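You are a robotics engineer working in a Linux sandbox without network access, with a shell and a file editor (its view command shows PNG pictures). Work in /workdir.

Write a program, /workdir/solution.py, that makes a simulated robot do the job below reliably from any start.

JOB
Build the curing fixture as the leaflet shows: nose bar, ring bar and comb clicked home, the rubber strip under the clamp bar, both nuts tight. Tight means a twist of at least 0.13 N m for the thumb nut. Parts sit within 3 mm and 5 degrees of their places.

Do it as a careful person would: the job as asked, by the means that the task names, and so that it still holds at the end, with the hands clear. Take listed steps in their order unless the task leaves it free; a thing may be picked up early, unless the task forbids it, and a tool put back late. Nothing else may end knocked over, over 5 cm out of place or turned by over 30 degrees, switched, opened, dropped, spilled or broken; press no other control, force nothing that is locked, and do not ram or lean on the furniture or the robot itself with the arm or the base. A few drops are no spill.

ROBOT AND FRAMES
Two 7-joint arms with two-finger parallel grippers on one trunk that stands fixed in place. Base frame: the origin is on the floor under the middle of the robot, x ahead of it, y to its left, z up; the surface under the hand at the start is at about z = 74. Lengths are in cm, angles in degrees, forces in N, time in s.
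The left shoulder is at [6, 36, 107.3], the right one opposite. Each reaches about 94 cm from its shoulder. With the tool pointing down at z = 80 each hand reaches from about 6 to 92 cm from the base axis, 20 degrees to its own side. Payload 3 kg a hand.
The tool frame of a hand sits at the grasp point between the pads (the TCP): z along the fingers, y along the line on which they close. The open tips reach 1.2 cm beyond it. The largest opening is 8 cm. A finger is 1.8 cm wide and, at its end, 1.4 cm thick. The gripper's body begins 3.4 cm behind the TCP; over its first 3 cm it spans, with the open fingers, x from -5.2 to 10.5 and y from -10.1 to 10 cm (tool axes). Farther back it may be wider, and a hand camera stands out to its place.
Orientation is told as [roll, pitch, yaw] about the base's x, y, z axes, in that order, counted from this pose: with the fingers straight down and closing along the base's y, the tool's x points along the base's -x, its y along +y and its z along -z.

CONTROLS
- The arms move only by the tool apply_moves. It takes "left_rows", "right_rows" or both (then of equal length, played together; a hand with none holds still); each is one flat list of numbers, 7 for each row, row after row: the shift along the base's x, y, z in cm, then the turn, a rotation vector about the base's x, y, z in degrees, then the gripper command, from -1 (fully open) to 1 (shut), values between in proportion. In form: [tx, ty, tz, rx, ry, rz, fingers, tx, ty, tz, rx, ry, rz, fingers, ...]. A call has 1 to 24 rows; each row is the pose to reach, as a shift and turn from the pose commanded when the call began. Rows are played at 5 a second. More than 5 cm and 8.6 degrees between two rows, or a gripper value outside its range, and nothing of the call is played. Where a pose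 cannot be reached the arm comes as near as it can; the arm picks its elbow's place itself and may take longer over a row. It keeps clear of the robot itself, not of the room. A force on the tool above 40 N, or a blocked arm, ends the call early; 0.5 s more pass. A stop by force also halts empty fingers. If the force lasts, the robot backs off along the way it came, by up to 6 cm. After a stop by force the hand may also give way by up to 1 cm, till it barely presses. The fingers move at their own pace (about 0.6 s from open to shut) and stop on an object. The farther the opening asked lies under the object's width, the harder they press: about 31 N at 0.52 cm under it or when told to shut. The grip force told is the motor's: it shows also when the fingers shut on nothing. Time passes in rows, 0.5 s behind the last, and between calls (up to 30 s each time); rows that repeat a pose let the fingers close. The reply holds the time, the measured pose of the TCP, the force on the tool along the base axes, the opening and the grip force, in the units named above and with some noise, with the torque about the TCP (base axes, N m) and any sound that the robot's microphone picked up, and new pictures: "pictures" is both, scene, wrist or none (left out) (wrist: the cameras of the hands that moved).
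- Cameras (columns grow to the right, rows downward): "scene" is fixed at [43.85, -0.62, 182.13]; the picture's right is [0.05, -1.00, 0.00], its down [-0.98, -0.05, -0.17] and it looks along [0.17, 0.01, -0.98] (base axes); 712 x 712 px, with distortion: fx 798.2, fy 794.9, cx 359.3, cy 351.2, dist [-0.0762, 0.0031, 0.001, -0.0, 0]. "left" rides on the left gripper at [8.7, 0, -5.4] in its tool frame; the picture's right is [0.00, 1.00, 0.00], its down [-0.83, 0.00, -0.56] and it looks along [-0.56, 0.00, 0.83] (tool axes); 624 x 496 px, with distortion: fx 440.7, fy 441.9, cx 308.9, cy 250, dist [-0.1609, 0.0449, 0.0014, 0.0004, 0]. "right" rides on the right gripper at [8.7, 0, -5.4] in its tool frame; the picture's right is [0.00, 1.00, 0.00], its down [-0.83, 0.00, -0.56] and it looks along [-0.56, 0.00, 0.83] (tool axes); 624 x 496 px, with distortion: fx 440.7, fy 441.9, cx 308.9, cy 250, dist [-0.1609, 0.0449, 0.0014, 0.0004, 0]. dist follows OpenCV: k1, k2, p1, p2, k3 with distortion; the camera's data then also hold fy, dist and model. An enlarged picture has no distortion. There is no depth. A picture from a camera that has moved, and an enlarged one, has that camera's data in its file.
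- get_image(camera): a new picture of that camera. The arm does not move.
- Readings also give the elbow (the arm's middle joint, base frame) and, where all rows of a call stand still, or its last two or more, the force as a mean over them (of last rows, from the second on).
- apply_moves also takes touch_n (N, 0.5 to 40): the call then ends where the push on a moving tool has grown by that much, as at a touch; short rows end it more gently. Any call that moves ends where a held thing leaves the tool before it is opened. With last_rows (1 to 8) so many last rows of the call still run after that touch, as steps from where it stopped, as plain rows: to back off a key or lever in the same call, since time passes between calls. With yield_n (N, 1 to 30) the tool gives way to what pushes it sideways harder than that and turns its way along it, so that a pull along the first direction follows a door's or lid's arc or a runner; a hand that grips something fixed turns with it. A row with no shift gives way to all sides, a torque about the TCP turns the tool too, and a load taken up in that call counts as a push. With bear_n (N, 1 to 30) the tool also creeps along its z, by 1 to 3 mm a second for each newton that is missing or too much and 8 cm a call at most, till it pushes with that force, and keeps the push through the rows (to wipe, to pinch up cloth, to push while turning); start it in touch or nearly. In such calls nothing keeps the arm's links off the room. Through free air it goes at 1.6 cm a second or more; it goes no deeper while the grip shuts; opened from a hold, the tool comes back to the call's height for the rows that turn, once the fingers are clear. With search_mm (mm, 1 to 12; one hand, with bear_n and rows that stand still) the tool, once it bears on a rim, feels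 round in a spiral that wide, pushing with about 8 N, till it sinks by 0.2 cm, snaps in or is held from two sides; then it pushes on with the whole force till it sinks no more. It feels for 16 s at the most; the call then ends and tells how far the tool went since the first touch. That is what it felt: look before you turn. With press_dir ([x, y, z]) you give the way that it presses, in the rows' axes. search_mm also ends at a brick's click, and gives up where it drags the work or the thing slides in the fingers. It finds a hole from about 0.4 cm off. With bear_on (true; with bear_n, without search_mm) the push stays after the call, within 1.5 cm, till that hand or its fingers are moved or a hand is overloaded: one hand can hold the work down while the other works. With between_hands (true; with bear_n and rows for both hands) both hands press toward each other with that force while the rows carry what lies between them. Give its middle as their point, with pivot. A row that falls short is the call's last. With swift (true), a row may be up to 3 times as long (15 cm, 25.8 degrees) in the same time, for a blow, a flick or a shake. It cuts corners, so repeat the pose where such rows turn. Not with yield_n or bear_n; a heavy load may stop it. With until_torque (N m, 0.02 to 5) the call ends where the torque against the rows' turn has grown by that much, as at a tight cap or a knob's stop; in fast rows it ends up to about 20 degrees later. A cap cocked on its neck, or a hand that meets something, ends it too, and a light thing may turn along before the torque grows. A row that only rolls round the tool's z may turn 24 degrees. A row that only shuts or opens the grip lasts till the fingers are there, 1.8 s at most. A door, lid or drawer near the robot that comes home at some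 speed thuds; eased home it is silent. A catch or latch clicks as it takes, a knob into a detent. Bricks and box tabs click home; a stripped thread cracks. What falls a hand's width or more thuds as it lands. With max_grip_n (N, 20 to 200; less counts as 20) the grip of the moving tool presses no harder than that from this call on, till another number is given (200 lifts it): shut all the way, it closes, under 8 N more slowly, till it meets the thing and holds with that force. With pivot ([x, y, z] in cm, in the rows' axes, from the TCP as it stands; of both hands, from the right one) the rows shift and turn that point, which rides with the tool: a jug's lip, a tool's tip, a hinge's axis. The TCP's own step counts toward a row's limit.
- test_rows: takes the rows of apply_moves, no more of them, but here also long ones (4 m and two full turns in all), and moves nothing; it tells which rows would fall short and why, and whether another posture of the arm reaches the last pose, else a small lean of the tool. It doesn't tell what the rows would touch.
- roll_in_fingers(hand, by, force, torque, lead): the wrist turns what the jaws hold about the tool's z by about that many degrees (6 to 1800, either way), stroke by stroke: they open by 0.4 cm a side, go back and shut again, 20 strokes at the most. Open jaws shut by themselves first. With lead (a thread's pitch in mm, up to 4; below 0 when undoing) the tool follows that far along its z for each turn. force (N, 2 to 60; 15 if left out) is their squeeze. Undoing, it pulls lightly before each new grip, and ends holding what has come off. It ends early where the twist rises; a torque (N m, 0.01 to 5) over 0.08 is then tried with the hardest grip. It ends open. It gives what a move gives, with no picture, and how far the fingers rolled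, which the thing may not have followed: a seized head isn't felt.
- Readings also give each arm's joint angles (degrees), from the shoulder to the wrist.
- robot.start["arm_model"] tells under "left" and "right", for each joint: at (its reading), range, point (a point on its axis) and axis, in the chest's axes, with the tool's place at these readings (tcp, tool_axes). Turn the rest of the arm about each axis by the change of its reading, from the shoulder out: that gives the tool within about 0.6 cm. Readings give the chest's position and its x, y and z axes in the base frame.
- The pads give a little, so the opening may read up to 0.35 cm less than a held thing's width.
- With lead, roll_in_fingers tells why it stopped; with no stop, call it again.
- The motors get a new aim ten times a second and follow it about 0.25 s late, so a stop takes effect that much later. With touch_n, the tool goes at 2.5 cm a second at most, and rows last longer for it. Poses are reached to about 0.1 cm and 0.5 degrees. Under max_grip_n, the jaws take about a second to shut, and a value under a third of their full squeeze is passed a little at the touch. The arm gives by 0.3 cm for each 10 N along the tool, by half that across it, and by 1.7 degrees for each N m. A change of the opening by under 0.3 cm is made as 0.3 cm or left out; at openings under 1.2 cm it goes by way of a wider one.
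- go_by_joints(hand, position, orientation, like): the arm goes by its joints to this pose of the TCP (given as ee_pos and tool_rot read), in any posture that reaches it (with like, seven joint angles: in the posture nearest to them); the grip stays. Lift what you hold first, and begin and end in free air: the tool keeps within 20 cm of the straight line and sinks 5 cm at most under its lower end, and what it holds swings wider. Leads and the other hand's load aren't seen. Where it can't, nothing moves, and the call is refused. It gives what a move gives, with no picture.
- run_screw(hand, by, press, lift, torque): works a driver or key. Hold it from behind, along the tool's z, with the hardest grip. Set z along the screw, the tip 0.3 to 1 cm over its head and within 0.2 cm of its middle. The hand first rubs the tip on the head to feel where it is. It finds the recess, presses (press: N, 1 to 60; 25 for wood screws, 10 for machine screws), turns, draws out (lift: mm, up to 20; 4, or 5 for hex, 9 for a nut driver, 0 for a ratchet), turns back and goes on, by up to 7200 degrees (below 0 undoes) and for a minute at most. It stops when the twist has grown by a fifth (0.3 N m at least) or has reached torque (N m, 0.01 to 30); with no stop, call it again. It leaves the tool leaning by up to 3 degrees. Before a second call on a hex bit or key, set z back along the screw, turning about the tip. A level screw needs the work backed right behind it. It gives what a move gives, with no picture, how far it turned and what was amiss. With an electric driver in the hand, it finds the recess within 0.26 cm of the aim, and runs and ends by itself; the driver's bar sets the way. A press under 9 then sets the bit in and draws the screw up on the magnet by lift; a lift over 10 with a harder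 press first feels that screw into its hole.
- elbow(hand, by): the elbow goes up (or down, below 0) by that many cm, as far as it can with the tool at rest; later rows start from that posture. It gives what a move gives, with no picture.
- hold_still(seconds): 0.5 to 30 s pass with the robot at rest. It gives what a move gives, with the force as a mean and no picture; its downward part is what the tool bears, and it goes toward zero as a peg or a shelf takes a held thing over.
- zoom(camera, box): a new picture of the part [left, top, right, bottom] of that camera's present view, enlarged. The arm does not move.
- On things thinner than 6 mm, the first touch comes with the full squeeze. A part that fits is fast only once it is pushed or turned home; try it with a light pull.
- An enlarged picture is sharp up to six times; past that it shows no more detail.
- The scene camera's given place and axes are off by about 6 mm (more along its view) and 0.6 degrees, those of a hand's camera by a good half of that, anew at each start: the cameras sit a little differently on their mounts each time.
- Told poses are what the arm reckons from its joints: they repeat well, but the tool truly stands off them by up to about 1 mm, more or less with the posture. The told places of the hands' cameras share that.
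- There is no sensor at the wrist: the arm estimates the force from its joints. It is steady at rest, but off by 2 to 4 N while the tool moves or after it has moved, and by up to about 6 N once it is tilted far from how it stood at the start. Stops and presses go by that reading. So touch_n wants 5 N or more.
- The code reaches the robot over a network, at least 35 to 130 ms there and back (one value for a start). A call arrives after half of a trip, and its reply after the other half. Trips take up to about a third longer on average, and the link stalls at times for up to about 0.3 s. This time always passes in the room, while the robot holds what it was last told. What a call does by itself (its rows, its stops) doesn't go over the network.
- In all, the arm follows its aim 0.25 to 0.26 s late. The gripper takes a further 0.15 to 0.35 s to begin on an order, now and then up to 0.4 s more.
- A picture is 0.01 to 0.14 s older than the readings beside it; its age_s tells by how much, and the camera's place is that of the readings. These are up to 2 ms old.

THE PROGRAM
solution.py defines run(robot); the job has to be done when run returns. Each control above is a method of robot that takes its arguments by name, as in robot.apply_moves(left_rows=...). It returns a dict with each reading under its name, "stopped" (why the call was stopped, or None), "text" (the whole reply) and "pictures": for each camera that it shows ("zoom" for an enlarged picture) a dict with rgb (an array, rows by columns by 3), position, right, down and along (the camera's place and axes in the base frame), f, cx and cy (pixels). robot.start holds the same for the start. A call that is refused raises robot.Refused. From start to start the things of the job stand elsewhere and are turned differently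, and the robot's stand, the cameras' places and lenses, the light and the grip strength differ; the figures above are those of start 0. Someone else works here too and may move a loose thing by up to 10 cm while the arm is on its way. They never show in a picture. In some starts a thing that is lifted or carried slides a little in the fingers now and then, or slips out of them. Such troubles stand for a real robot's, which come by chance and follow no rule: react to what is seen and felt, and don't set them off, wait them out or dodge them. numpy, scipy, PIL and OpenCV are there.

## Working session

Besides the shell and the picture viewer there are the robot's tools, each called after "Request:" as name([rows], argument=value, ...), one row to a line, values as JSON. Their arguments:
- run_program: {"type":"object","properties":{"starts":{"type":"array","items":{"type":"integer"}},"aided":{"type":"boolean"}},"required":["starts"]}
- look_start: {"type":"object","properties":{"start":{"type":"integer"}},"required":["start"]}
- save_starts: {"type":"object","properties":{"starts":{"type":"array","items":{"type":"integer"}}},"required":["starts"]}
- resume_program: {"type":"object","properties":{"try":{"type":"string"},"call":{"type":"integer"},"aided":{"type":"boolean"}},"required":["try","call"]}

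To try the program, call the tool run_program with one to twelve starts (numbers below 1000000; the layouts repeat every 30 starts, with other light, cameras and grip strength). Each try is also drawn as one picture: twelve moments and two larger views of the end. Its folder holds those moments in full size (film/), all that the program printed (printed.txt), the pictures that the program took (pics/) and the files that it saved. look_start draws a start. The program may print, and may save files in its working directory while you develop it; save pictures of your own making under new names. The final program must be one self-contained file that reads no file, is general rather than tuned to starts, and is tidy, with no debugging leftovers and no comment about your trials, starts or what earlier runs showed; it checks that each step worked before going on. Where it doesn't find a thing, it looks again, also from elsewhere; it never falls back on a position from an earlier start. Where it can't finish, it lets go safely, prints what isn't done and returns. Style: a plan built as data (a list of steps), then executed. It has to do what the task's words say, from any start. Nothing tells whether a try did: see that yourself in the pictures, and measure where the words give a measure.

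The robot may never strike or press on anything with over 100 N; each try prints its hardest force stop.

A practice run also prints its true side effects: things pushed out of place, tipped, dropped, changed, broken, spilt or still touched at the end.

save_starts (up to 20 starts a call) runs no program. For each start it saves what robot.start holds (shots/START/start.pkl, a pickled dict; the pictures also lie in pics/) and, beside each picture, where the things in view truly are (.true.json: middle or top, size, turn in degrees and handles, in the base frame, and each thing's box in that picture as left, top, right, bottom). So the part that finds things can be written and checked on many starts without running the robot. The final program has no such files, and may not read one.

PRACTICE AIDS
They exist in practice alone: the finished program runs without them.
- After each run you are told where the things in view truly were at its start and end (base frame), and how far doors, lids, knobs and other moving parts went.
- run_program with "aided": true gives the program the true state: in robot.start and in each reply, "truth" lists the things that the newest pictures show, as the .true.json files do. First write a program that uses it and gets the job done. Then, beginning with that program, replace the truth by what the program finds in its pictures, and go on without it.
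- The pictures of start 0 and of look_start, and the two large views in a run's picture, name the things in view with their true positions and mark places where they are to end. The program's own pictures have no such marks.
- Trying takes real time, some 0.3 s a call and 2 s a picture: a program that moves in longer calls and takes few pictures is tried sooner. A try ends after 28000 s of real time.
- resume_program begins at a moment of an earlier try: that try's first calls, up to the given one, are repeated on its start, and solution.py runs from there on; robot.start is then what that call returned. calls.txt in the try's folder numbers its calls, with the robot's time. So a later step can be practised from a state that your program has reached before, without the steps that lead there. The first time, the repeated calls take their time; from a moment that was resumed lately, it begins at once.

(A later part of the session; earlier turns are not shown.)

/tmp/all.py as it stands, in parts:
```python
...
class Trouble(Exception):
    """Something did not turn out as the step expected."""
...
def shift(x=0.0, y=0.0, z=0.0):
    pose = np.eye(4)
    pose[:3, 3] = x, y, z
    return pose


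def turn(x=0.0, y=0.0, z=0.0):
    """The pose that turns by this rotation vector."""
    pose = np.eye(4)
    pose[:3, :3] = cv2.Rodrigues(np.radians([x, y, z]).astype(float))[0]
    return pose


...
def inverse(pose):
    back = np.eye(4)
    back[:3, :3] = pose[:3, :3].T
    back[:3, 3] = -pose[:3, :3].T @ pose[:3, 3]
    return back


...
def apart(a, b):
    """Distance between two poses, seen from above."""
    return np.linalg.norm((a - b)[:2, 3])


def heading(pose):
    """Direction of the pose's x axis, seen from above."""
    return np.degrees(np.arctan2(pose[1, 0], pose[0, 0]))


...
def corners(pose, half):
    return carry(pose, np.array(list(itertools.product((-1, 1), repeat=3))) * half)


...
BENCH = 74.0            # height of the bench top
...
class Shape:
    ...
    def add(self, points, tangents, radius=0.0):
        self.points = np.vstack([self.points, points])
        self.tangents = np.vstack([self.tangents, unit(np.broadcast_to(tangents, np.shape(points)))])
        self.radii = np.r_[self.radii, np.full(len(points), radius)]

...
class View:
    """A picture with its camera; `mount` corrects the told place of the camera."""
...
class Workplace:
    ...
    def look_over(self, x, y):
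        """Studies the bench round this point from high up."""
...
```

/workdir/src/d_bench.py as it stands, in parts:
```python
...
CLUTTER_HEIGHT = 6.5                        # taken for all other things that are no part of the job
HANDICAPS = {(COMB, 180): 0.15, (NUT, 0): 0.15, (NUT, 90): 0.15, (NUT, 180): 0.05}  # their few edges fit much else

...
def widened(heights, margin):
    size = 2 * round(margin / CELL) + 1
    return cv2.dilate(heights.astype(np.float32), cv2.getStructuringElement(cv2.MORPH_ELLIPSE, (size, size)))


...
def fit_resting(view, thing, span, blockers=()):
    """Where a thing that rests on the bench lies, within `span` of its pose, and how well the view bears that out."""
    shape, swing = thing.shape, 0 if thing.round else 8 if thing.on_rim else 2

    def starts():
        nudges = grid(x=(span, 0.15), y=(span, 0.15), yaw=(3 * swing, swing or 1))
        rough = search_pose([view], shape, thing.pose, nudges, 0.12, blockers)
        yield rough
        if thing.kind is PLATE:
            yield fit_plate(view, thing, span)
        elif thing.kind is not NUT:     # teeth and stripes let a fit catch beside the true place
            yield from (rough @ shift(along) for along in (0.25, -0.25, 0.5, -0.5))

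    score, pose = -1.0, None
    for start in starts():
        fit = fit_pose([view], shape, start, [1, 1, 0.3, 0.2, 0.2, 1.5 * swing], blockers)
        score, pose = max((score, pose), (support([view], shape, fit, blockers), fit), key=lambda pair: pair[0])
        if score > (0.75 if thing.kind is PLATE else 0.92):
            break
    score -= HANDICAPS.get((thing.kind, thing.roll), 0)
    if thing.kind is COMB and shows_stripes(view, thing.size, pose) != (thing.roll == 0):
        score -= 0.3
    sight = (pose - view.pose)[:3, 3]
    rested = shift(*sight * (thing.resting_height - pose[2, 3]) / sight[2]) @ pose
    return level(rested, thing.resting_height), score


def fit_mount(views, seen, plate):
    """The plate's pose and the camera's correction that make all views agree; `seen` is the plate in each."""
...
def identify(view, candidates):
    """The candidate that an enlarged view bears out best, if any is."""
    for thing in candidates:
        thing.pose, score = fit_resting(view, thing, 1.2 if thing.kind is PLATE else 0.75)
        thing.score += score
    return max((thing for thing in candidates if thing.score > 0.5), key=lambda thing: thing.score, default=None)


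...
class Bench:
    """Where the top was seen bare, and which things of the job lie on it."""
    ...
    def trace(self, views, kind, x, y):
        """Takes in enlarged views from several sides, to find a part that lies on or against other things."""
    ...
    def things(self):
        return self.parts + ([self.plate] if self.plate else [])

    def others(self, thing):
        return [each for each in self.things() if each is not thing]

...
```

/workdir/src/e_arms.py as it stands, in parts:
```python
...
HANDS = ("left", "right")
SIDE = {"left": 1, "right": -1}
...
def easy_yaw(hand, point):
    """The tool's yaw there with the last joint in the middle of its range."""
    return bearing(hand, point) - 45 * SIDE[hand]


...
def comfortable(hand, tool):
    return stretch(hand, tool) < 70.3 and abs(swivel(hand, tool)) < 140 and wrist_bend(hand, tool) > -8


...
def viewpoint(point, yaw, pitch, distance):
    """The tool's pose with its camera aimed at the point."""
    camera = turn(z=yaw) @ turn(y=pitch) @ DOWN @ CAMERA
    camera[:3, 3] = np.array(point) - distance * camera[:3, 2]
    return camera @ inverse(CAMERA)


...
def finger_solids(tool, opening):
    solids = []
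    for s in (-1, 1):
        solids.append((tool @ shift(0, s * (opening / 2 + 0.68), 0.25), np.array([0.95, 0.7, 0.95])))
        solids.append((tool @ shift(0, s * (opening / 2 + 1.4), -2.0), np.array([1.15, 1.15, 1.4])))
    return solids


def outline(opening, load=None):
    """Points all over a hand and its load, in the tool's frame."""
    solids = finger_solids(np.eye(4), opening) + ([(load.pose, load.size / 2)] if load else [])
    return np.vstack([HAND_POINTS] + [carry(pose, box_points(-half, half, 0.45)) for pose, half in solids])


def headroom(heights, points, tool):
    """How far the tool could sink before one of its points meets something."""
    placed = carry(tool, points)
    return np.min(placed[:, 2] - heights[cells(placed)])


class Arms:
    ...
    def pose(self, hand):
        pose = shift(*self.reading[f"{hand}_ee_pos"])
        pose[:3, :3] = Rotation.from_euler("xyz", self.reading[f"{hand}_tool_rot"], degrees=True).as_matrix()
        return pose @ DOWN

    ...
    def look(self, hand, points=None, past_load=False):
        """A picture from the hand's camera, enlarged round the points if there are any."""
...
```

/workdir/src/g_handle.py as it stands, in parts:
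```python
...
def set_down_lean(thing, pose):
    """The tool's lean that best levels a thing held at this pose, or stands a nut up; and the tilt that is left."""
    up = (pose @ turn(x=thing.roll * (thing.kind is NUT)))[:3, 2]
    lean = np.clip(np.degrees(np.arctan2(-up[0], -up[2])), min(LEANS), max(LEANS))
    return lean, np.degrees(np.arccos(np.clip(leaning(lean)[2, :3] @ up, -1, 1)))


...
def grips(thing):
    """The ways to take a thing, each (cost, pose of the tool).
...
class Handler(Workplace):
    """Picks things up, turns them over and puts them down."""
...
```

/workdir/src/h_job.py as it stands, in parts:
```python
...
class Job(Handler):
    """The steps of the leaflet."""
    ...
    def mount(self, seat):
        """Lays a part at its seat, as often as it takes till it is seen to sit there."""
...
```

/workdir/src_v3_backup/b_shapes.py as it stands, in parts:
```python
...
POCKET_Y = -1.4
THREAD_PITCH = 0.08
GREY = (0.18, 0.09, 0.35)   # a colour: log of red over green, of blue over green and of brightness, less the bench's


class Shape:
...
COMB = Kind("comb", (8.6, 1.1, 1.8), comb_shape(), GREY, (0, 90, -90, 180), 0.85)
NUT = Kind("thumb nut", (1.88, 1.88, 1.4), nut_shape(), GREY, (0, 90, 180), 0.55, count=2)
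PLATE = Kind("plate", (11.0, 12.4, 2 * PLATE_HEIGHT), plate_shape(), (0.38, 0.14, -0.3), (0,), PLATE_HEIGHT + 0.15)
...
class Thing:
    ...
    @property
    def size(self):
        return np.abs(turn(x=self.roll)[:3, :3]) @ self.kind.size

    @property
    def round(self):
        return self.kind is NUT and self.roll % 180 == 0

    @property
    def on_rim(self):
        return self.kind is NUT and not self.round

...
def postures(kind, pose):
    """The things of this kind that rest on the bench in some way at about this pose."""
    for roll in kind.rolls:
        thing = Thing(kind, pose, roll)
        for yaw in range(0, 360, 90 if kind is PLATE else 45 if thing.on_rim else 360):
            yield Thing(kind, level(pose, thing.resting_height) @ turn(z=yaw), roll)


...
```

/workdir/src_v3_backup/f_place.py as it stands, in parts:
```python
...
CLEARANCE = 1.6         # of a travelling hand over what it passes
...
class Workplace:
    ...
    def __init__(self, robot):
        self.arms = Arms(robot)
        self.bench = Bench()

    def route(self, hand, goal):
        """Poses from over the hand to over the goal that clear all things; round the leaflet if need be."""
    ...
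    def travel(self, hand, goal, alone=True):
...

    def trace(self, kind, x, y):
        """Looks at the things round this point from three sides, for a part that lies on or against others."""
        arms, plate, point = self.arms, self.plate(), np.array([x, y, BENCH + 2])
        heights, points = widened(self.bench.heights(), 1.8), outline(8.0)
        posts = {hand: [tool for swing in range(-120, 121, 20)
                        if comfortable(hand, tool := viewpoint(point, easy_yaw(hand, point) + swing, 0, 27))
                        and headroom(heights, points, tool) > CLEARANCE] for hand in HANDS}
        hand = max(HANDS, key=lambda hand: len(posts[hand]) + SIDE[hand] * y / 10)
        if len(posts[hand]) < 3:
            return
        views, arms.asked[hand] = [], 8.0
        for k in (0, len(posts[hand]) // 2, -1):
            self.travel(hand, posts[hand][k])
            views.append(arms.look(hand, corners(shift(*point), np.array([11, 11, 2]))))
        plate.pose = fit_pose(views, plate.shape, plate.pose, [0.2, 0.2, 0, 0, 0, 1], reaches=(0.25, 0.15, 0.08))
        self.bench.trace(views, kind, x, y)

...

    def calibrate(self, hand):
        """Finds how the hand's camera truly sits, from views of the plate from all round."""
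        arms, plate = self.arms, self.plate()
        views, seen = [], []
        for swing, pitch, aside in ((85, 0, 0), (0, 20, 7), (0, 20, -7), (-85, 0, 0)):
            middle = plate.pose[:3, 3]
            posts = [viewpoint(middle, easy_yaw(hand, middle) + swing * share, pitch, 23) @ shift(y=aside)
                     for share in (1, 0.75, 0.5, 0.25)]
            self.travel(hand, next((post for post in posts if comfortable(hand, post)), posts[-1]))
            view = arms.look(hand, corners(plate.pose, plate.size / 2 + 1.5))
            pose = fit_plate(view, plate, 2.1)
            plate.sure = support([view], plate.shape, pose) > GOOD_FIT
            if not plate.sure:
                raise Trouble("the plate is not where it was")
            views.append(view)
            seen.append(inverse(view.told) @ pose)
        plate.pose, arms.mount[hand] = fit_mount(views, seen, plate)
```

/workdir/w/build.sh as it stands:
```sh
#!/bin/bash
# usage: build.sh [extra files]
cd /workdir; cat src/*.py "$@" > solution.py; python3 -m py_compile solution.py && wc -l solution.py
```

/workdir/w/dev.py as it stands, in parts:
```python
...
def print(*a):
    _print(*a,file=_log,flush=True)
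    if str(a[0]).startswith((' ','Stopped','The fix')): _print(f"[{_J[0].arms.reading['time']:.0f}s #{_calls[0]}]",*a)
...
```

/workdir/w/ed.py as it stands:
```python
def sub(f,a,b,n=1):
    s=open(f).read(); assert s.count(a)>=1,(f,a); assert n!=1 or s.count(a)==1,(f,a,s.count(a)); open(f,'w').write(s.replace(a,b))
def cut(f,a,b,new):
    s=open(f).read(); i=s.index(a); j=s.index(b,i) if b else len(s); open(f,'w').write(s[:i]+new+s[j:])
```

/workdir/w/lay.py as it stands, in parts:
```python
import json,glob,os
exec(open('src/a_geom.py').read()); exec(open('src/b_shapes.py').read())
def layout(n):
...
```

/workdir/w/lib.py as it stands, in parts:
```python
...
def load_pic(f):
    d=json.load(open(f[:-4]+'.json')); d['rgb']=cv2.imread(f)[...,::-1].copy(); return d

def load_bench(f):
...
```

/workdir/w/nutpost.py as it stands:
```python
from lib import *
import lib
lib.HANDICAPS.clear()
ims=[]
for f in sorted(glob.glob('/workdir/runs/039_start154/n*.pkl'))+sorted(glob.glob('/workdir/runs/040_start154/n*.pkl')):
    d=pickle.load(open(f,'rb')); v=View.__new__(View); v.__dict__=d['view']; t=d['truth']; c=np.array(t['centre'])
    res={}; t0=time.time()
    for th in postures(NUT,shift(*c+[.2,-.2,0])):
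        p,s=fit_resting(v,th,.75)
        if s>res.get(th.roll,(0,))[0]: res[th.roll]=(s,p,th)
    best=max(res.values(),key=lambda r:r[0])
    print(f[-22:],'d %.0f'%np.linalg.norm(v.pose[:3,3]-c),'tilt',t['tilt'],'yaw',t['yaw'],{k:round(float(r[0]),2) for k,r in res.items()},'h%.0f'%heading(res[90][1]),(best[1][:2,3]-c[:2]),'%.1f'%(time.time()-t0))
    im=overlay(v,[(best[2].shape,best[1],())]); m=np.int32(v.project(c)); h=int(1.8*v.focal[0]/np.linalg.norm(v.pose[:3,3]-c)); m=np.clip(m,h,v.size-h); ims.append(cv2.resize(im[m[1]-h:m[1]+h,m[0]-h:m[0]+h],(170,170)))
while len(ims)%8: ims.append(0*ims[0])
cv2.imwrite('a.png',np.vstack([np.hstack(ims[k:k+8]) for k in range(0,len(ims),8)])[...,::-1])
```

View /workdir/w/a.png

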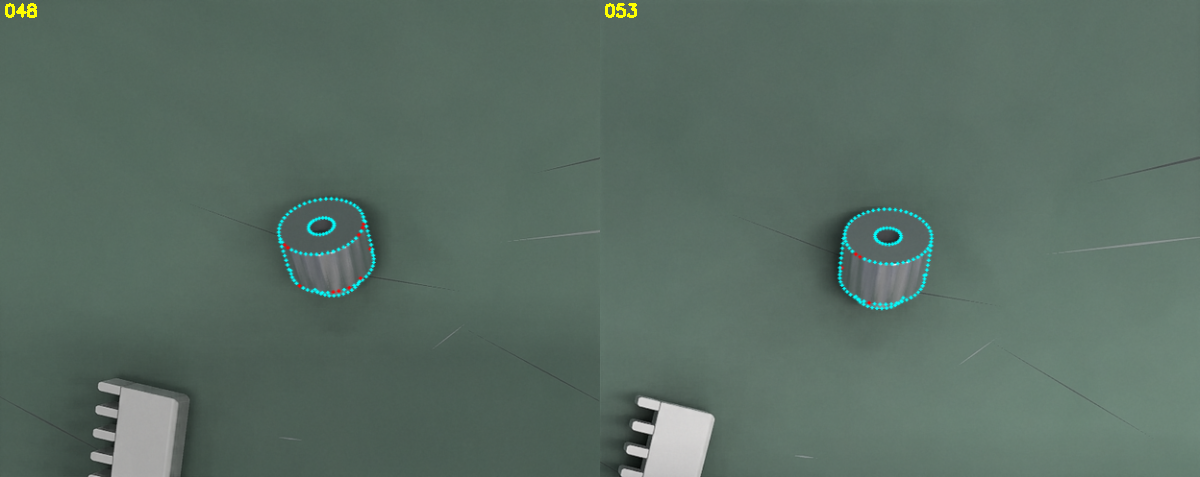

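```bash
cd /workdir; cat > /tmp/e2.py <<'EOF'
import sys; sys.path.insert(0,'/workdir/w')
from ed import *
B='src/b_shapes.py'; D='src/d_bench.py'; E='src/e_arms.py'
sub(B,'''THREAD_PITCH = 0.08
''','''THREAD_PITCH = 0.08
TIPPED = 52             # the roll of a nut that rests on the edges of its collar and its head
TIPPED_SIZE = (1.88, 2.2, 1.82)
''')
sub(B,'GREY, (0, 90, 180), 0.55, count=2)','GREY, (0, TIPPED, 90, 180), 0.55, count=2)')
sub(B,'''    def size(self):
        return np.abs(''','''    def size(self):
        if self.roll == TIPPED:
            return np.array(TIPPED_SIZE)
        return np.abs(''')
sub(B,'''    def on_rim(self):
''','''    def on_edge(self):
''')
sub(B,'thing.on_rim','thing.on_edge')
sub(D,'thing.on_rim','thing.on_edge')
sub(D,'HANDICAPS = {(COMB, 180): 0.15, (NUT, 0): 0.15, (NUT, 90): 0.15, (NUT, 180): 0.05}  # their few edges fit much else',
      '''HANDICAPS = {(COMB, 180): 0.15, (NUT, 180): 0.05,           # their few edges fit much else
             (NUT, 0): 0.15, (NUT, TIPPED): 0.15, (NUT, 90): 0.15}''')
sub(D,'''[1, 1, 0.3, 0.2, 0.2, 1.5 * swing], blockers)''','''[1, 1, 0.3, rocking, 0.2, 1.5 * swing], blockers)''')
sub(D,'''8 if thing.on_edge else 2
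''','''8 if thing.on_edge else 2
    rocking = 3 if thing.roll == TIPPED else 0.2
''')
sub(E,'''    solids = finger_solids(np.eye(4), opening) + ([(load.pose, load.size / 2)] if load else [])
''','''    solids = finger_solids(np.eye(4), opening)
    if load:
        solids.append((load.pose @ turn(x=load.roll), np.divide(load.kind.size, 2)))
''')
EOF
python3 /tmp/e2.py; grep -n "on_rim" src/*.py w/*.py; cd w; cat > t257c.py <<'EOF'
from lib import *
for n in ('048','053'):
    v=View(load_pic(f'/workdir/runs/049_start257/pics/{n}_zoom.png'),np.eye(4))
    t0=time.time(); c=list(postures(NUT,shift(46.1,-6.2,0))); t=identify(v,c)
    print(n,t and (t.roll,t.pose[:3,3],heading(t.pose),t.score),[(x.roll,round(heading(x.pose)),round(float(x.score),2)) for x in c if x.score>.3],time.time()-t0)
for cost,tool in sorted(grips(t),key=lambda o:o[0])[:8]:
    held=inverse(tool)@t.pose; print(round(cost,1),(inverse(t.pose)@tool)[:3,3],np.degrees(np.arccos(-tool[2,2])).round(),set_down_lean(t,held))
EOF
OMP_NUM_THREADS=1 python3 t257c.py; OMP_NUM_THREADS=1 python3 nutpost.py | cut -c1-150 | awk 'NR%2==1' | head -24; cat resume_t.py
```

```text
w/solution_v4.py:290:    def on_rim(self):
w/solution_v4.py:328:        for yaw in range(0, 360, 90 if kind is PLATE else 45 if thing.on_rim else 360):
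w/solution_v4.py:657:    shape, swing = thing.shape, 0 if thing.round else 8 if thing.on_rim else 2
048 (52, array([46.42, -5.8 , 74.91]), np.float64(-85.5119060476631), np.float64(0.7791338582677165)) [(52, -8, 0.34), (52, 36, 0.43), (52, 116, 0.47), (52, 117, 0.47), (52, 152, 0.35), (52, -87, 0.75), (52, -86, 0.78), (52, -85, 0.77), (90, 19, 0.34)] 1.4043328762054443
053 (52, array([46.46, -6.35, 74.91]), np.float64(-86.654452147336), np.float64(0.8109375)) [(0, 0, 0.38), (52, 27, 0.33), (52, 70, 0.42), (52, 80, 0.46), (52, 152, 0.47), (52, 152, 0.42), (52, -87, 0.81), (52, -86, 0.8), (52, -86, 0.8), (90, 160, 0.34), (90, -158, 0.3), (90, -157, 0.36), (90, -114, 0.32), (180, 0, 0.33)] 0.9677660465240479
8.2 [0.   0.   0.54] 0.0 (np.float64(-46.0), np.float64(6.000000000000086))
10.2 [0.   0.   0.79] 0.0 (np.float64(-46.0), np.float64(6.000000000000086))
12.2 [0.   0.   1.04] 0.0 (np.float64(-46.0), np.float64(6.000000000000086))
12.5 [ 0.   -0.1   0.82] 28.0 (np.float64(24.0), np.float64(0.0))
14.2 [ 0.   -0.11  0.84] 38.0 (np.float64(14.000000000000007), np.float64(0.0))
14.2 [0.   0.   1.29] 0.0 (np.float64(-46.0), np.float64(6.000000000000086))
14.5 [ 0.   -0.1   1.07] 28.0 (np.float64(24.0), np.float64(0.0))
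14.7 [ 0.   -0.06  0.73] 15.0 (np.float64(-36.999999999999986), np.float64(0.0))
/039_start154/n001.pkl d 43 tilt 0 yaw -117.0 {0: 0.97, 52: 0.74, 90: 0.39, 180: 0.61} h103 [ 0.02 -0.01] 1.0
/039_start154/n003.pkl d 17 tilt 0 yaw -117.0 {0: 0.93, 52: 0.58, 90: 0.45, 180: 0.61} h166 [ 0.02 -0.01] 1.1
/039_start154/n005.pkl d 16 tilt 90 yaw 164.0 {0: 0.45, 52: 0.65, 90: 0.91, 180: 0.55} h164 [-0.04 -0.11] 1.0
/039_start154/n007.pkl d 43 tilt 180 yaw 92.0 {0: 0.78, 52: 0.55, 90: 0.39, 180: 0.92} h-92 [ 0.07 -0.07] 1.1
/039_start154/n009.pkl d 17 tilt 180 yaw 92.0 {0: 0.82, 52: 0.55, 90: 0.65, 180: 0.95} h164 [ 0.05 -0.08] 1.1
/039_start154/n011.pkl d 16 tilt 90 yaw 160.0 {0: 0.43, 52: 0.63, 90: 0.95, 180: 0.47} h-20 [-0.07 -0.09] 1.0
/040_start154/n001.pkl d 43 tilt 0 yaw -117.0 {0: 0.97, 52: 0.74, 90: 0.35, 180: 0.62} h128 [ 0.04 -0.1 ] 1.1
/040_start154/n003.pkl d 17 tilt 0 yaw -117.0 {0: 0.92, 52: 0.55, 90: 0.44, 180: 0.59} h170 [ 0.05 -0.08] 1.0
/040_start154/n005.pkl d 17 tilt 180 yaw 107.0 {0: 0.88, 52: 0.57, 90: 0.63, 180: 0.97} h2 [-0.   -0.03] 1.1
/040_start154/n007.pkl d 17 tilt 90 yaw -179.0 {0: 0.37, 52: 0.64, 90: 0.99, 180: 0.39} h1 [-0.07 -0.08] 1.0
/040_start154/n009.pkl d 17 tilt 90 yaw 147.0 {0: 0.45, 52: 0.66, 90: 0.96, 180: 0.48} h-32 [-0.04 -0.07] 1.1
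/040_start154/n011.pkl d 17 tilt 180 yaw 62.0 {0: 0.87, 52: 0.54, 90: 0.7, 180: 0.95} h3 [-0.01 -0.09] 1.0
/040_start154/n013.pkl d 16 tilt 90 yaw -30.0 {0: 0.52, 52: 0.6, 90: 0.9, 180: 0.56} h151 [-0.02 -0.05] 1.2
/040_start154/n015.pkl d 17 tilt 90 yaw 78.0 {0: 0.55, 52: 0.55, 90: 0.94, 180: 0.47} h-102 [-0.03 -0.1 ] 1.2
/040_start154/n017.pkl d 17 tilt 90 yaw 100.0 {0: 0.57, 52: 0.62, 90: 0.93, 180: 0.36} h-79 [-0.08 -0.08] 1.0
/040_start154/n019.pkl d 17 tilt 90 yaw -114.0 {0: 0.46, 52: 0.6, 90: 0.95, 180: 0.38} h-114 [-0.09 -0.01] 1.0
/040_start154/n021.pkl d 17 tilt 90 yaw 79.0 {0: 0.5, 52: 0.57, 90: 0.92, 180: 0.36} h-101 [-0.03  0.  ] 1.0
/040_start154/n023.pkl d 17 tilt 90 yaw -107.0 {0: 0.57, 52: 0.62, 90: 0.95, 180: 0.41} h-107 [-0.02 -0.02] 1.0
/040_start154/n025.pkl d 17 tilt 90 yaw 40.0 {0: 0.5, 52: 0.51, 90: 0.93, 180: 0.55} h-140 [-0.03  0.  ] 1.0
/040_start154/n027.pkl d 17 tilt 90 yaw 94.0 {0: 0.59, 52: 0.65, 90: 0.92, 180: 0.49} h-85 [-0.03 -0.03] 1.0
/040_start154/n029.pkl d 17 tilt 90 yaw 94.0 {0: 0.62, 52: 0.57, 90: 0.93, 180: 0.43} h-86 [-0.04 -0.1 ] 1.0
/040_start154/n031.pkl d 16 tilt 90 yaw -118.0 {0: 0.47, 52: 0.59, 90: 0.95, 180: 0.39} h-118 [-0.03 -0.06] 1.0
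/040_start154/n033.pkl d 17 tilt 90 yaw 92.0 {0: 0.58, 52: 0.63, 90: 0.95, 180: 0.51} h-85 [-0.03 -0.03] 1.0
/040_start154/n035.pkl d 17 tilt 90 yaw -117.0 {0: 0.45, 52: 0.58, 90: 0.95, 180: 0.38} h-118 [ 0.02 -0.07] 1.0

# ---- development only: resume
_J0=Job.__init__
def _resume(self,robot):
    _J0(self,robot); d=pickle.load(open(STATE,'rb')); b,a=self.bench,self.arms; n=MAP_SIZE[0]*MAP_SIZE[1]
    b.seen=np.unpackbits(d['seen'])[:n].reshape(MAP_SIZE).astype(bool); b.bare=np.unpackbits(d['bare'])[:n].reshape(MAP_SIZE).astype(bool); b.own_tint=d['own']
    b.mounted+=[SEATS[k] for k in d['mounted']]; K={k.name:k for k in KINDS}
    for name,pose,roll,sure in d['things']:
        t=Thing(K[name],pose,roll,sure=sure,mounted=b.mounted if name=='plate' else [])
        if name=='plate': b.plate=t
        else: b.parts.append(t)
    a.mount,a.asked,a.latched,a.aim,self.site=d['mount'],d['asked'],d['latched'],d['aim'],d['site']; _calls[0]=d['calls']
    robot.start['pictures']=d['pics']
Job.__init__=_resume
```

```bash
cd /workdir; cat > w/resume_fresh.py <<'EOF'

# ---- development only: resume with no knowledge, and stop when the plate stands
_J1=Job.__init__
def _fresh(self,robot):
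    robot.start['pictures']={h:robot.get_image(camera=h)['pictures'][h] for h in HANDS}
    _J1(self,robot)
Job.__init__=_fresh
EOF
w/build.sh w/dev.py w/resume_fresh.py
```

```text
2185 solution.py
```

Request:
resume_program(try="049_start257", call=36)

```text
start 257: the program ran to its end; ended at 1256 s after 630 calls; force stops 0; side effects: none; picture: runs/050_start257/film.png
truly, at the start (base frame, cm): fixture plate middle [61.1, 2.6, 76.6], turned -176.0 degrees; rubber strip middle [57.5, 19.2, 74.4], turned 28.0 degrees; clamp bar middle [63.0, 25.9, 74.4], turned 10.0 degrees; slotted nose bar middle [42.6, 22.1, 74.4], turned -147.0 degrees; brass ring bar middle [41.2, 8.0, 74.4], turned -75.0 degrees; cord comb middle [53.4, -11.2, 74.5], turned -13.0 degrees; thumb nut middle [61.9, -8.7, 74.7], turned -65.0 degrees; thumb nut middle [51.8, 1.3, 74.7], turned 78.0 degrees; blue connector middle [59.0, 48.0, 77.2], turned -90.0 degrees; beige connector middle [59.0, 51.2, 77.2], turned -90.0 degrees; blue connector middle [59.0, 54.4, 77.2], turned -90.0 degrees; teal connector middle [59.0, 57.6, 77.2], turned -90.0 degrees; connector rack middle [59.0, 56.0, 74.8], turned -90.0 degrees; beige connector middle [59.0, 60.8, 77.2], turned -90.0 degrees; holder knob middle [68.5, 60.0, 75.4], turned -90.0 degrees; teal connector middle [59.0, 64.0, 77.2], turned -90.0 degrees
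truly, at the end (base frame, cm): fixture plate middle [53.2, 4.2, 76.6], turned 178.0 degrees; rubber strip middle [53.5, 8.9, 77.1], turned 177.0 degrees; clamp bar middle [53.5, 8.9, 77.9], turned -3.0 degrees; slotted nose bar middle [53.1, -0.6, 77.2], turned 178.0 degrees; brass ring bar middle [53.2, 2.6, 77.2], turned 178.0 degrees; cord comb middle [53.3, 5.6, 77.7], turned -2.0 degrees; thumb nut middle [57.6, 8.8, 79.0], turned 178.0 degrees; thumb nut middle [49.2, 9.1, 79.0], turned 62.0 degrees; blue connector middle [59.0, 48.0, 77.2], turned -90.0 degrees; beige connector middle [59.0, 51.2, 77.2], turned -90.0 degrees; blue connector middle [59.0, 54.4, 77.2], turned -90.0 degrees; teal connector middle [59.0, 57.6, 77.2], turned -90.0 degrees; connector rack middle [59.0, 56.0, 74.8], turned -90.0 degrees; beige connector middle [59.0, 60.8, 77.2], turned -90.0 degrees; holder knob middle [68.5, 60.0, 75.4], turned -90.0 degrees; teal connector middle [59.0, 64.0, 77.2], turned -90.0 degrees
[108s #34]   the plate slipped out of the left hand
[109s #35]   the left arm was stopped: stopped in row 2 (left hand): the held thing left the tool; the commanded pose is now the measured one
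[133s #50]   the plate slipped out of the left hand
[155s #64]   the plate slipped out of the left hand
[391s #226]   the comb does not go in
[1256s #628] The fixture is built.
```

```bash
cd /workdir/runs/050_start257; grep -n "nut" log.txt | head -24 | cut -c1-200; echo; grep -n -B22 "comb does not go in" log.txt | cut -c1-220 | head -34
```

```text
5:  [59s #5] note thumb nut 52 0.72 (46.40,-5.62,74.91 h-84.8) True
10:  [70s #12] note thumb nut 0 0.78 (62.11,-8.71,74.70 h90.0) True
181:set the first nut on its stud
182:  [533s #332] approach thumb nut  right [ 0.    0.    0.54  0.   -0.   90.  ] open 3.28 -77 43.2
183:  [540s #335] sight thumb nut 52 0.83 (46.05,-5.75,74.91 h-85.1) moved [ 0.11 -0.36 -0.28] o044
184:  [547s #339] take right thumb nut w 1.72 pose [  0.     0.    -0.54  -0.    -0.   -90.  ] seen-pose () False [0.27, 0.35, 0.49] roll 52 stripes 0.0
185:  [548s #340] put_down right thumb nut (39.60,-8.01,75.78 h-90.0)
186:  [558s #345] note thumb nut 52 0.00 (39.65,-8.44,74.91 h0.0) False
188:  [564s #349] note thumb nut 0 0.78 (39.57,-8.25,74.70 h0.0) True
189:  [564s #349] approach thumb nut  right [  0.     0.     1.05  -0.    -0.   -40.  ] open 3.28 -21 54.7
190:  [570s #351] sight thumb nut 0 0.81 (61.66,-8.81,74.70 h50.0) moved [-0.36  0.28 -0.  ] o045
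191:  [578s #358] take right thumb nut w 1.72 pose [ 0.01  0.1  -0.99 -0.   -0.    0.  ] seen-pose [-0.02  0.    0.01  0.02  0.48  0.  ] True [0.94, 0.94, 0.94] roll 0 stripes 1.0
192:  [583s #363] load thumb nut True [0.94, 0.95] corr [ 0.02  0.02 -0.19  0.02 -0.59 -0.02] o046
194:  [586s #367] load thumb nut True [0.15, 0.92] corr [ 0.02 -0.03  0.01  0.02 -0.17  0.  ] o048
199:  [592s #372] note thumb nut 0 0.00 (57.13,9.08,79.46 h48.6) False
201:  [594s #375] seat thumb nut foot 2.11 [0.93]
203:run the first nut down
205:  [596s #377] seat thumb nut foot 2.106 [0.94]
208:  [670s #385] seat thumb nut foot 1.873 [0.95]
211:set the second nut on its stud
212:  [741s #393] approach thumb nut  left [   0.      0.      1.05   -0.     -0.   -100.  ] open 3.28 -2 48.0
213:  [750s #396] sight thumb nut 0 0.83 (39.69,-8.44,74.70 h-100.0) moved [ 0.17  0.15 -0.  ] o053
214:  [758s #403] take left thumb nut w 1.76 pose [ 0.03  0.08 -1.08  0.   -0.    0.  ] seen-pose [-0.08  0.01  0.06 -0.04  0.33 -0.  ] True [0.95, 0.95, 0.95] roll 0 stripes 0.0
215:  [764s #408] load thumb nut True [0.95, 0.96] corr [-0.04 -0.05 -0.03  0.02  0.01 -0.03] o054

102-  [310s #179] apply_moves left {} pos [52.99, 3.26, 78.9] F [-9.9, 6.6, 28.6] w 0.0  snap 
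103-  [310s #179] bear_down left 33.0 28.6 [-0.01 -0.    0.03] [23.4, 32.1, 10.7, 121.0, -12.4, 27.8, 43.8] 27
104-  [311s #180] step ended 
105-stand the comb in its pocket
106-  [311s #180] approach comb  right [   0.     0.     0.9   -0.    -0.  -180. ] open 3.2 -85 46.0
107-  [319s #184] sight comb -90 0.87 (53.14,-11.08,74.55 h167.3) moved [ 0.44 -0.41  0.19] o019
108-  [326s #189] take right comb w 1.72 pose [   0.03    0.05   -0.9     0.     -0.   -179.87] seen-pose [-0.03 -0.   -0.02  0.04  0.27  0.01] True [0.95, 0.61, 0.64] roll -90 stripes 0.0
109-  [331s #192] load comb True [0.93, 0.93] corr [-0.08 -0.07 -0.03 -0.   -0.12  0.03] o020
110-  [352s #207] take right comb w 1.01 pose [  0.02   0.08  -1.17  -0.     0.   179.78] seen-pose [ 0.02 -0.    0.01  0.04 -0.33  0.01] True [0.89, 0.61, 0.83] roll 0 stripes 1.0
111-  [368s #214] load comb True [0.8, 0.92] corr [ 0.01  0.03 -0.2  -0.03 -0.22  0.38] o021
112-  [368s #214] sight plate 0 0.98 (52.62,4.82,76.70 h-179.5) moved [0.35 0.03 0.16] o022
113-  [369s #216] load comb True [0.77, 0.85] corr [ 0.07 -0.01  0.19 -0.02  0.3   0.13] o023
114-  [369s #216] sight plate 0 0.99 (52.60,4.84,76.70 h-179.5) moved [ 0.14 -0.05 -0.04] o024
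115-  [372s #219] lower right (52.74,6.17,78.90 h-179.8) mouth 0.42
116-  [373s #220] apply_moves right {'bear_n': 10} pos [52.73, 6.14, 79.14] F [-6.1, 0.1, 8.4] w 1.01   
117-  [375s #221] apply_moves right {'bear_n': 10} pos [52.74, 6.15, 79.13] F [-6.9, -0.5, 10.9] w 1.01   
118-  [385s #222] apply_moves right {'bear_n': 10, 'search_mm': 3} pos [52.81, 5.81, 79.14] F [-1.7, 1.8, 2.9] w 1.01   stopped in row 3 (right hand): it sank and bears again, or is held from two sides; the com
119-  [387s #223] apply_moves right {'bear_n': 10} pos [52.81, 5.83, 79.13] F [-4.0, -0.5, 10.4] w 1.01   
120-  [388s #224] apply_moves right {'bear_n': 10} pos [52.82, 5.84, 79.13] F [-4.2, -0.7, 10.4] w 1.01   
121-  [390s #225] apply_moves right {'bear_n': 10} pos [52.82, 5.84, 79.13] F [-3.6, -0.1, 8.7] w 1.01   
122-  [391s #226] apply_moves right {'bear_n': 10} pos [52.82, 5.84, 79.13] F [-3.5, 0.0, 8.6] w 1.01   
123-  [391s #226] lowered to [-0.08 -0.33 -0.23 -0.41  0.03 -0.08]
124:  the comb does not go in
```

```bash
cd /workdir; cat > w/trace_only.py <<'EOF'

def _only(self):
    for place in ((50,0),(50,22),(64,-14)): self.look_over(*place)
    for x,y in ((53.4,-11.2),(41.2,8.0),(52,1)):
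        self.bench.parts=[p for p in self.bench.parts if p.kind is not NUT or apart(p.pose,shift(62,-8.7))<2]
        self.trace(NUT,x,y)
PLAN=[('t',_only)]
EOF
w/build.sh w/dev.py w/resume_fresh.py w/trace_only.py
```

```text
2192 solution.py
```

Request:
resume_program(try="049_start257", call=36)

```text
start 257: the program ran to its end; ended at 165 s after 44 calls; force stops 0; side effects: none; picture: runs/051_start257/film.png
truly, at the start (base frame, cm): fixture plate middle [61.1, 2.6, 76.6], turned -176.0 degrees; rubber strip middle [57.5, 19.2, 74.4], turned 28.0 degrees; clamp bar middle [63.0, 25.9, 74.4], turned 10.0 degrees; slotted nose bar middle [42.6, 22.1, 74.4], turned -147.0 degrees; brass ring bar middle [41.2, 8.0, 74.4], turned -75.0 degrees; cord comb middle [53.4, -11.2, 74.5], turned -13.0 degrees; thumb nut middle [61.9, -8.7, 74.7], turned -65.0 degrees; thumb nut middle [51.8, 1.3, 74.7], turned 78.0 degrees; blue connector middle [59.0, 48.0, 77.2], turned -90.0 degrees; beige connector middle [59.0, 51.2, 77.2], turned -90.0 degrees; blue connector middle [59.0, 54.4, 77.2], turned -90.0 degrees; teal connector middle [59.0, 57.6, 77.2], turned -90.0 degrees; connector rack middle [59.0, 56.0, 74.8], turned -90.0 degrees; beige connector middle [59.0, 60.8, 77.2], turned -90.0 degrees; holder knob middle [68.5, 60.0, 75.4], turned -90.0 degrees; teal connector middle [59.0, 64.0, 77.2], turned -90.0 degrees
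truly, at the end (base frame, cm): fixture plate middle [61.1, 2.6, 76.6], turned -176.0 degrees; rubber strip middle [57.5, 19.2, 74.4], turned 28.0 degrees; clamp bar middle [63.0, 25.9, 74.4], turned 10.0 degrees; slotted nose bar middle [42.6, 22.1, 74.4], turned -147.0 degrees; brass ring bar middle [41.2, 8.0, 74.4], turned -75.0 degrees; cord comb middle [53.4, -11.2, 74.5], turned -13.0 degrees; thumb nut middle [61.9, -8.7, 74.7], turned -65.0 degrees; thumb nut middle [46.3, -5.8, 74.9], turned 108.0 degrees; leaflet middle [84.3, 9.9, 87.3], turned -100.0 degrees
[100s #24]  trace thumb nut 0.04 0.46 180 (-3.87,5.45,-1.24 h149.1) tilt [ 0.   -0.42] t001
[136s #33]  trace thumb nut 0.08 0.62 0 (20.60,-19.15,-2.45 h129.7) tilt [0.   0.48] t002
[165s #42]  trace thumb nut 0.15 0.68 90 (15.20,7.38,-1.91 h93.4) tilt [ 0.   -0.56] t003
[165s #42] The fixture is built.
```

```bash
cd /workdir; cp w/solution_v4.py solution.py; python3 - <<'EOF'
import cv2,numpy as np,glob
ims=[cv2.resize(cv2.imread(f),(900,300)) for f in sorted(glob.glob('runs/051_start257/t00*.jpg'))]
cv2.imwrite('w/a.png',np.vstack(ims))
EOF
ls w/*.py | tr '\n' ' '; ls runs/*/t0*.pkl | wc -l
```

```text
w/ba0.py w/c1.py w/c2.py w/chaos.py w/col.py w/dbg.py w/dev.py w/ed.py w/exp1.py w/exp2.py w/exp3.py w/exp4.py w/exp5.py w/exp6.py w/exp7.py w/exp8.py w/exp9.py w/exp_common.py w/exp_res.py w/fitdbg.py w/geo1.py w/geo2.py w/geo2b.py w/giveup.py w/lay.py w/lib.py w/lib0.py w/m20.py w/maps.py w/mc_one.py w/mc_show.py w/mont.py w/moved.py w/moved_mc.py w/nutpost.py w/only_survey.py w/plan_mc.py w/probe.py w/resume_fresh.py w/resume_t.py w/shape0.py w/show.py w/slips.py w/solution_v4.py w/state.py w/t.py w/t257.py w/t257b.py w/t257c.py w/t_find.py w/tr.py w/tr2.py w/trace_only.py w/tv.py w/wall.py w/x_lean.py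 w/x_nut.py w/x_twist.py 311
```

View /workdir/w/a.png

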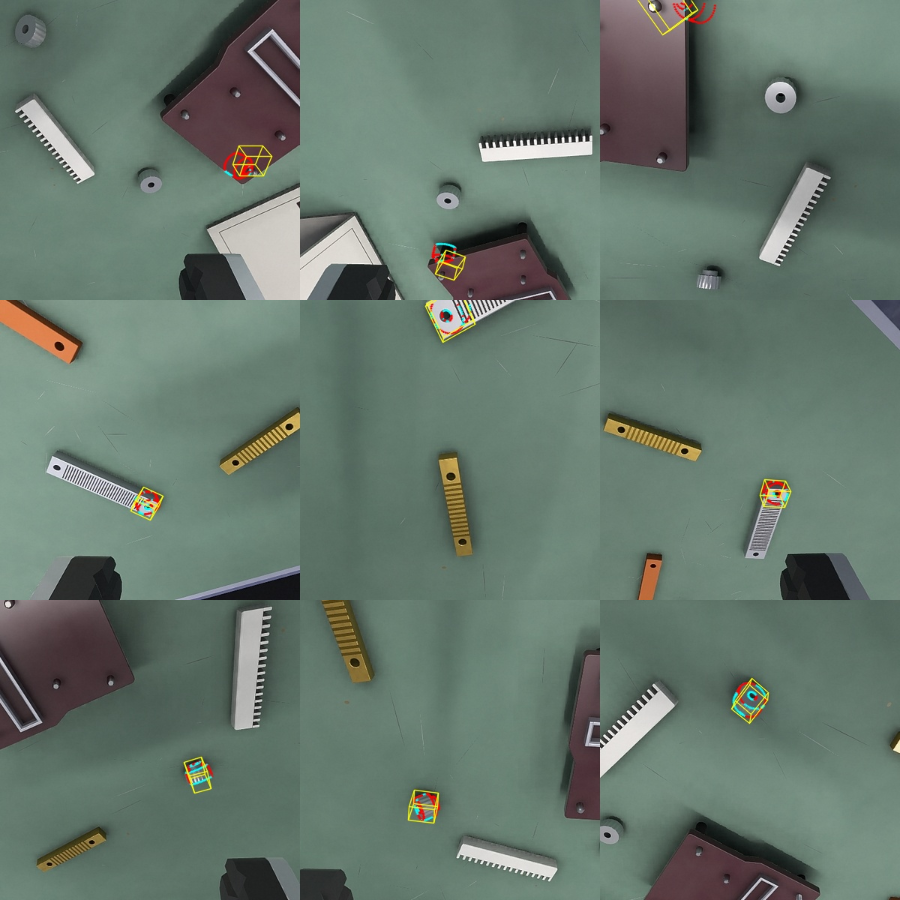

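```bash
cd /workdir; cp -r src src_v5_backup; cat > /tmp/e3.py <<'EOF'
import sys; sys.path.insert(0,'/workdir/w')
from ed import *
F='src/f_place.py'
sub(F,'''        self.bench = Bench()
''','''        self.bench = Bench()
        self.calibrated = set()     # hands
''')
cut(F,'    def trace(self, kind, x, y):','        views, arms.asked[hand] = [], 8.0','''    def open_posts(self, hand, tools):
        """Those of the tool's poses that the hand gets to at ease and clear of all things."""
        heights, points = widened(self.bench.heights(), 1.8), outline(8.0)
        return [tool for tool in tools if comfortable(hand, tool) and headroom(heights, points, tool) > CLEARANCE]

    def trace(self, kind, x, y):
        """Looks at the things round this point from three sides, for a part that lies on or against others."""
        arms, plate, point = self.arms, self.plate(), np.array([x, y, BENCH + 2])
        posts = {hand: self.open_posts(hand, [viewpoint(point, easy_yaw(hand, point) + swing, 0, 27)
                                              for swing in range(-120, 121, 20)]) for hand in HANDS}
        hand = max(HANDS, key=lambda hand: len(posts[hand]) + SIDE[hand] * y / 10)
        if len(posts[hand]) < 3:
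            return
        if hand not in self.calibrated and self.posts_round_plate(hand):
            self.calibrate(hand)
''')
cut(F,'    def calibrate(self, hand):','            view = arms.look(hand, corners(plate.pose, plate.size / 2 + 1.5))','''    def posts_round_plate(self, hand):
        """Poses of the tool that see the plate from all round, or none where the hand gets to too few."""
        middle, posts = self.plate().pose[:3, 3], []
        for swing, pitch, aside in ((85, 0, 0), (0, 20, 7), (0, 20, -7), (-85, 0, 0)):
            tools = [viewpoint(middle, easy_yaw(hand, middle) + swing * share, pitch, 23) @ shift(y=aside)
                     for share in (1, 0.75, 0.5, 0.25)]
            posts += self.open_posts(hand, tools)[:1]
        return posts if len(posts) >= 3 else []

    def calibrate(self, hand):
        """Finds how the hand's camera truly sits, from views of the plate from all round."""
        arms, plate, posts = self.arms, self.plate(), self.posts_round_plate(hand)
        if not posts:
            raise Trouble(f"the {hand} hand does not get round the plate")
        views, seen = [], []
        for post in posts:
            self.travel(hand, post)
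''')
sub(F,'''        plate.pose, arms.mount[hand] = fit_mount(views, seen, plate)
''','''        plate.pose, arms.mount[hand] = fit_mount(views, seen, plate)
        self.calibrated.add(hand)
''')
EOF
python3 /tmp/e3.py; cd w; cat > posts.py <<'EOF'
from lib import *
import re
done=set(); R=np.random.default_rng(0)
def old(hand,middle):
    out=[]
    for swing, pitch, aside in ((85, 0, 0), (0, 20, 7), (0, 20, -7), (-85, 0, 0)):
        posts = [viewpoint(middle, easy_yaw(hand, middle) + swing * share, pitch, 23) @ shift(y=aside) for share in (1, 0.75, 0.5, 0.25)]
        out.append(next((post for post in posts if comfortable(hand, post)), posts[-1]))
    return out
for r in '044 036 034 033 031 028 027'.split():
    for d in sorted(glob.glob(f'/workdir/runs/{r}*')):
        fs=sorted(glob.glob(d+'/state*.pkl')); n=int(re.findall(r'\d+',d.split('/')[-1])[-1])%30
        if len(fs)<2 or n in done: continue
        done.add(n); out=[]
        for f in fs[:2]:
            b,_=load_bench(f); J=Handler.__new__(Handler); J.bench=b; b.plate.sure=True
            for h in HANDS:
                p=J.posts_round_plate(h); o=old(h,b.plate.pose[:3,3])
                out.append(str(len(p))+('=' if len(p)==4 and np.allclose(p,o) else ''))
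        print(n,b.plate.pose[:2,3].round(),' '.join(out),end=' | ')
EOF
OMP_NUM_THREADS=1 python3 posts.py
```

```text
0 [50. -5.] 3 4= 4= 4= | 1 [51. -3.] 4= 4= 4= 4= | 3 [46.  9.] 3 3 4= 4= | 4 [48.  0.] 4= 4= 4= 4= | 5 [50.  1.] 0 4= 4= 4= | 8 [50.  0.] 4= 4= 4= 4= | 10 [46.  0.] 3 3 4= 4= | 11 [46. -3.] 3 4= 4= 4= | 14 [47.  9.] 3 3 4= 4= | 20 [50. -1.] 3 4= 4= 4= | 2 [47. -9.] 4= 0 4= 4= | 9 [50. -5.] 3 3 4= 4= | 12 [46. -6.] 3 4= 4= 4= | 15 [49. -0.] 0 4= 4= 4= | 6 [50. -7.] 3 3 4= 4= | 13 [54. -3.] 3 3 4= 4= | 18 [57. -0.] 4= 4= 4= 4= | 24 [46.  1.] 4= 4= 4= 4= | 27 [56. -1.] 3 4= 4= 4= | 17 [42.  3.] 3 3 4= 4= | 25 [42. -8.] 3 4= 4= 4= | 7 [55. -1.] 4= 4= 4= 4= | 
```

```bash
cd /workdir; python3 - <<'EOF'
import sys; sys.path.insert(0,'w')
from ed import *
sub('src/f_place.py','seen.append(inverse(view.told) @ pose)','seen.append(inverse(view.pose) @ pose)')
EOF
cat >> w/trace_only.py <<'EOF'
PLAN+=[('c',Job.calibrate,'left'),('c',Job.calibrate,'right')]
EOF
w/build.sh w/dev.py w/resume_fresh.py w/trace_only.py
```

```text
2208 solution.py
```

Request:
resume_program(try="049_start257", call=36)

```text
start 257: the program ran to its end; ended at 242 s after 71 calls; force stops 0; side effects: none; picture: runs/052_start257/film.png
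truly, at the start (base frame, cm): fixture plate middle [61.1, 2.6, 76.6], turned -176.0 degrees; rubber strip middle [57.5, 19.2, 74.4], turned 28.0 degrees; clamp bar middle [63.0, 25.9, 74.4], turned 10.0 degrees; slotted nose bar middle [42.6, 22.1, 74.4], turned -147.0 degrees; brass ring bar middle [41.2, 8.0, 74.4], turned -75.0 degrees; cord comb middle [53.4, -11.2, 74.5], turned -13.0 degrees; thumb nut middle [61.9, -8.7, 74.7], turned -65.0 degrees; thumb nut middle [51.8, 1.3, 74.7], turned 78.0 degrees; blue connector middle [59.0, 48.0, 77.2], turned -90.0 degrees; beige connector middle [59.0, 51.2, 77.2], turned -90.0 degrees; blue connector middle [59.0, 54.4, 77.2], turned -90.0 degrees; teal connector middle [59.0, 57.6, 77.2], turned -90.0 degrees; connector rack middle [59.0, 56.0, 74.8], turned -90.0 degrees; beige connector middle [59.0, 60.8, 77.2], turned -90.0 degrees; holder knob middle [68.5, 60.0, 75.4], turned -90.0 degrees; teal connector middle [59.0, 64.0, 77.2], turned -90.0 degrees
truly, at the end (base frame, cm): fixture plate middle [61.1, 2.6, 76.6], turned -176.0 degrees; rubber strip middle [57.5, 19.2, 74.4], turned 28.0 degrees; clamp bar middle [63.0, 25.9, 74.4], turned 10.0 degrees; slotted nose bar middle [42.6, 22.1, 74.4], turned -147.0 degrees; brass ring bar middle [41.2, 8.0, 74.4], turned -75.0 degrees; cord comb middle [53.4, -11.2, 74.5], turned -13.0 degrees; thumb nut middle [61.9, -8.7, 74.7], turned -65.0 degrees; thumb nut middle [46.3, -5.8, 74.9], turned 108.0 degrees; leaflet middle [84.3, 9.9, 87.3], turned -100.0 degrees; blue connector middle [59.0, 48.0, 77.2], turned -90.0 degrees; beige connector middle [59.0, 51.2, 77.2], turned -90.0 degrees; blue connector middle [59.0, 54.4, 77.2], turned -90.0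 degrees; teal connector middle [59.0, 57.6, 77.2], turned -90.0 degrees; connector rack middle [59.0, 56.0, 74.8], turned -90.0 degrees; beige connector middle [59.0, 60.8, 77.2], turned -90.0 degrees; holder knob middle [68.5, 60.0, 75.4], turned -90.0 degrees
[116s #30]  trace thumb nut 0.17 0.94 90 (15.30,7.50,-1.82 h90.6) tilt [ 0.   -0.63] t001
[163s #45]  trace thumb nut 0.05 0.76 90 (20.98,-18.39,-2.50 h-59.5) tilt [ 0.  -0.3] t002
[194s #53]  trace thumb nut 0.20 0.96 90 (15.31,7.77,-1.91 h90.4) tilt [ 0.   -0.62] t003
[242s #69] The fixture is built.
```

```bash
cd /workdir; grep -h "mount\|trace\|note thumb" runs/052_start257/log.txt | cut -c1-160; grep -h "mount " runs/050_start257/log.txt | cut -c1-160
```

```text
  [64s #7] note thumb nut 52 0.75 (46.39,-6.23,74.91 h-85.8) True
  [64s #9] note thumb nut 0 0.80 (61.98,-9.12,74.70 h-180.0) True
  [103s #24] mount right [ 0.42 -0.16 -0.29 -0.11  0.05  0.44] (60.98,2.67,76.70 h-176.8)
  [116s #30] note thumb nut 90 0.94 (46.21,-5.76,74.88 h-86.1) True
 trace thumb nut 0.17 0.94 90 (15.30,7.50,-1.82 h90.6) tilt [ 0.   -0.63] t001
  [150s #39] mount left [ 0.42  0.02 -0.08  0.07 -0.7   0.76] (61.20,2.56,76.70 h-177.4)
 trace thumb nut 0.05 0.76 90 (20.98,-18.39,-2.50 h-59.5) tilt [ 0.  -0.3] t002
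  [194s #53] note thumb nut 90 0.96 (46.21,-5.80,74.79 h-87.0) True
 trace thumb nut 0.20 0.96 90 (15.31,7.77,-1.91 h90.4) tilt [ 0.   -0.62] t003
  [218s #59] mount left [ 0.4   0.01 -0.07 -0.06 -0.58  0.43] (61.21,2.56,76.70 h-176.9)
  [242s #69] mount right [ 0.29 -0.14 -0.29  0.01  0.22 -0.4 ] (61.04,2.67,76.70 h-176.0)
  [195s #90] mount left [ 0.36  0.08 -0.09  0.12 -0.64  0.31] (52.80,4.79,76.70 h179.8)
  [222s #102] mount right [ 0.37 -0.23 -0.32 -0.04  0.24 -0.05] (52.59,4.76,76.70 h-179.5)
```

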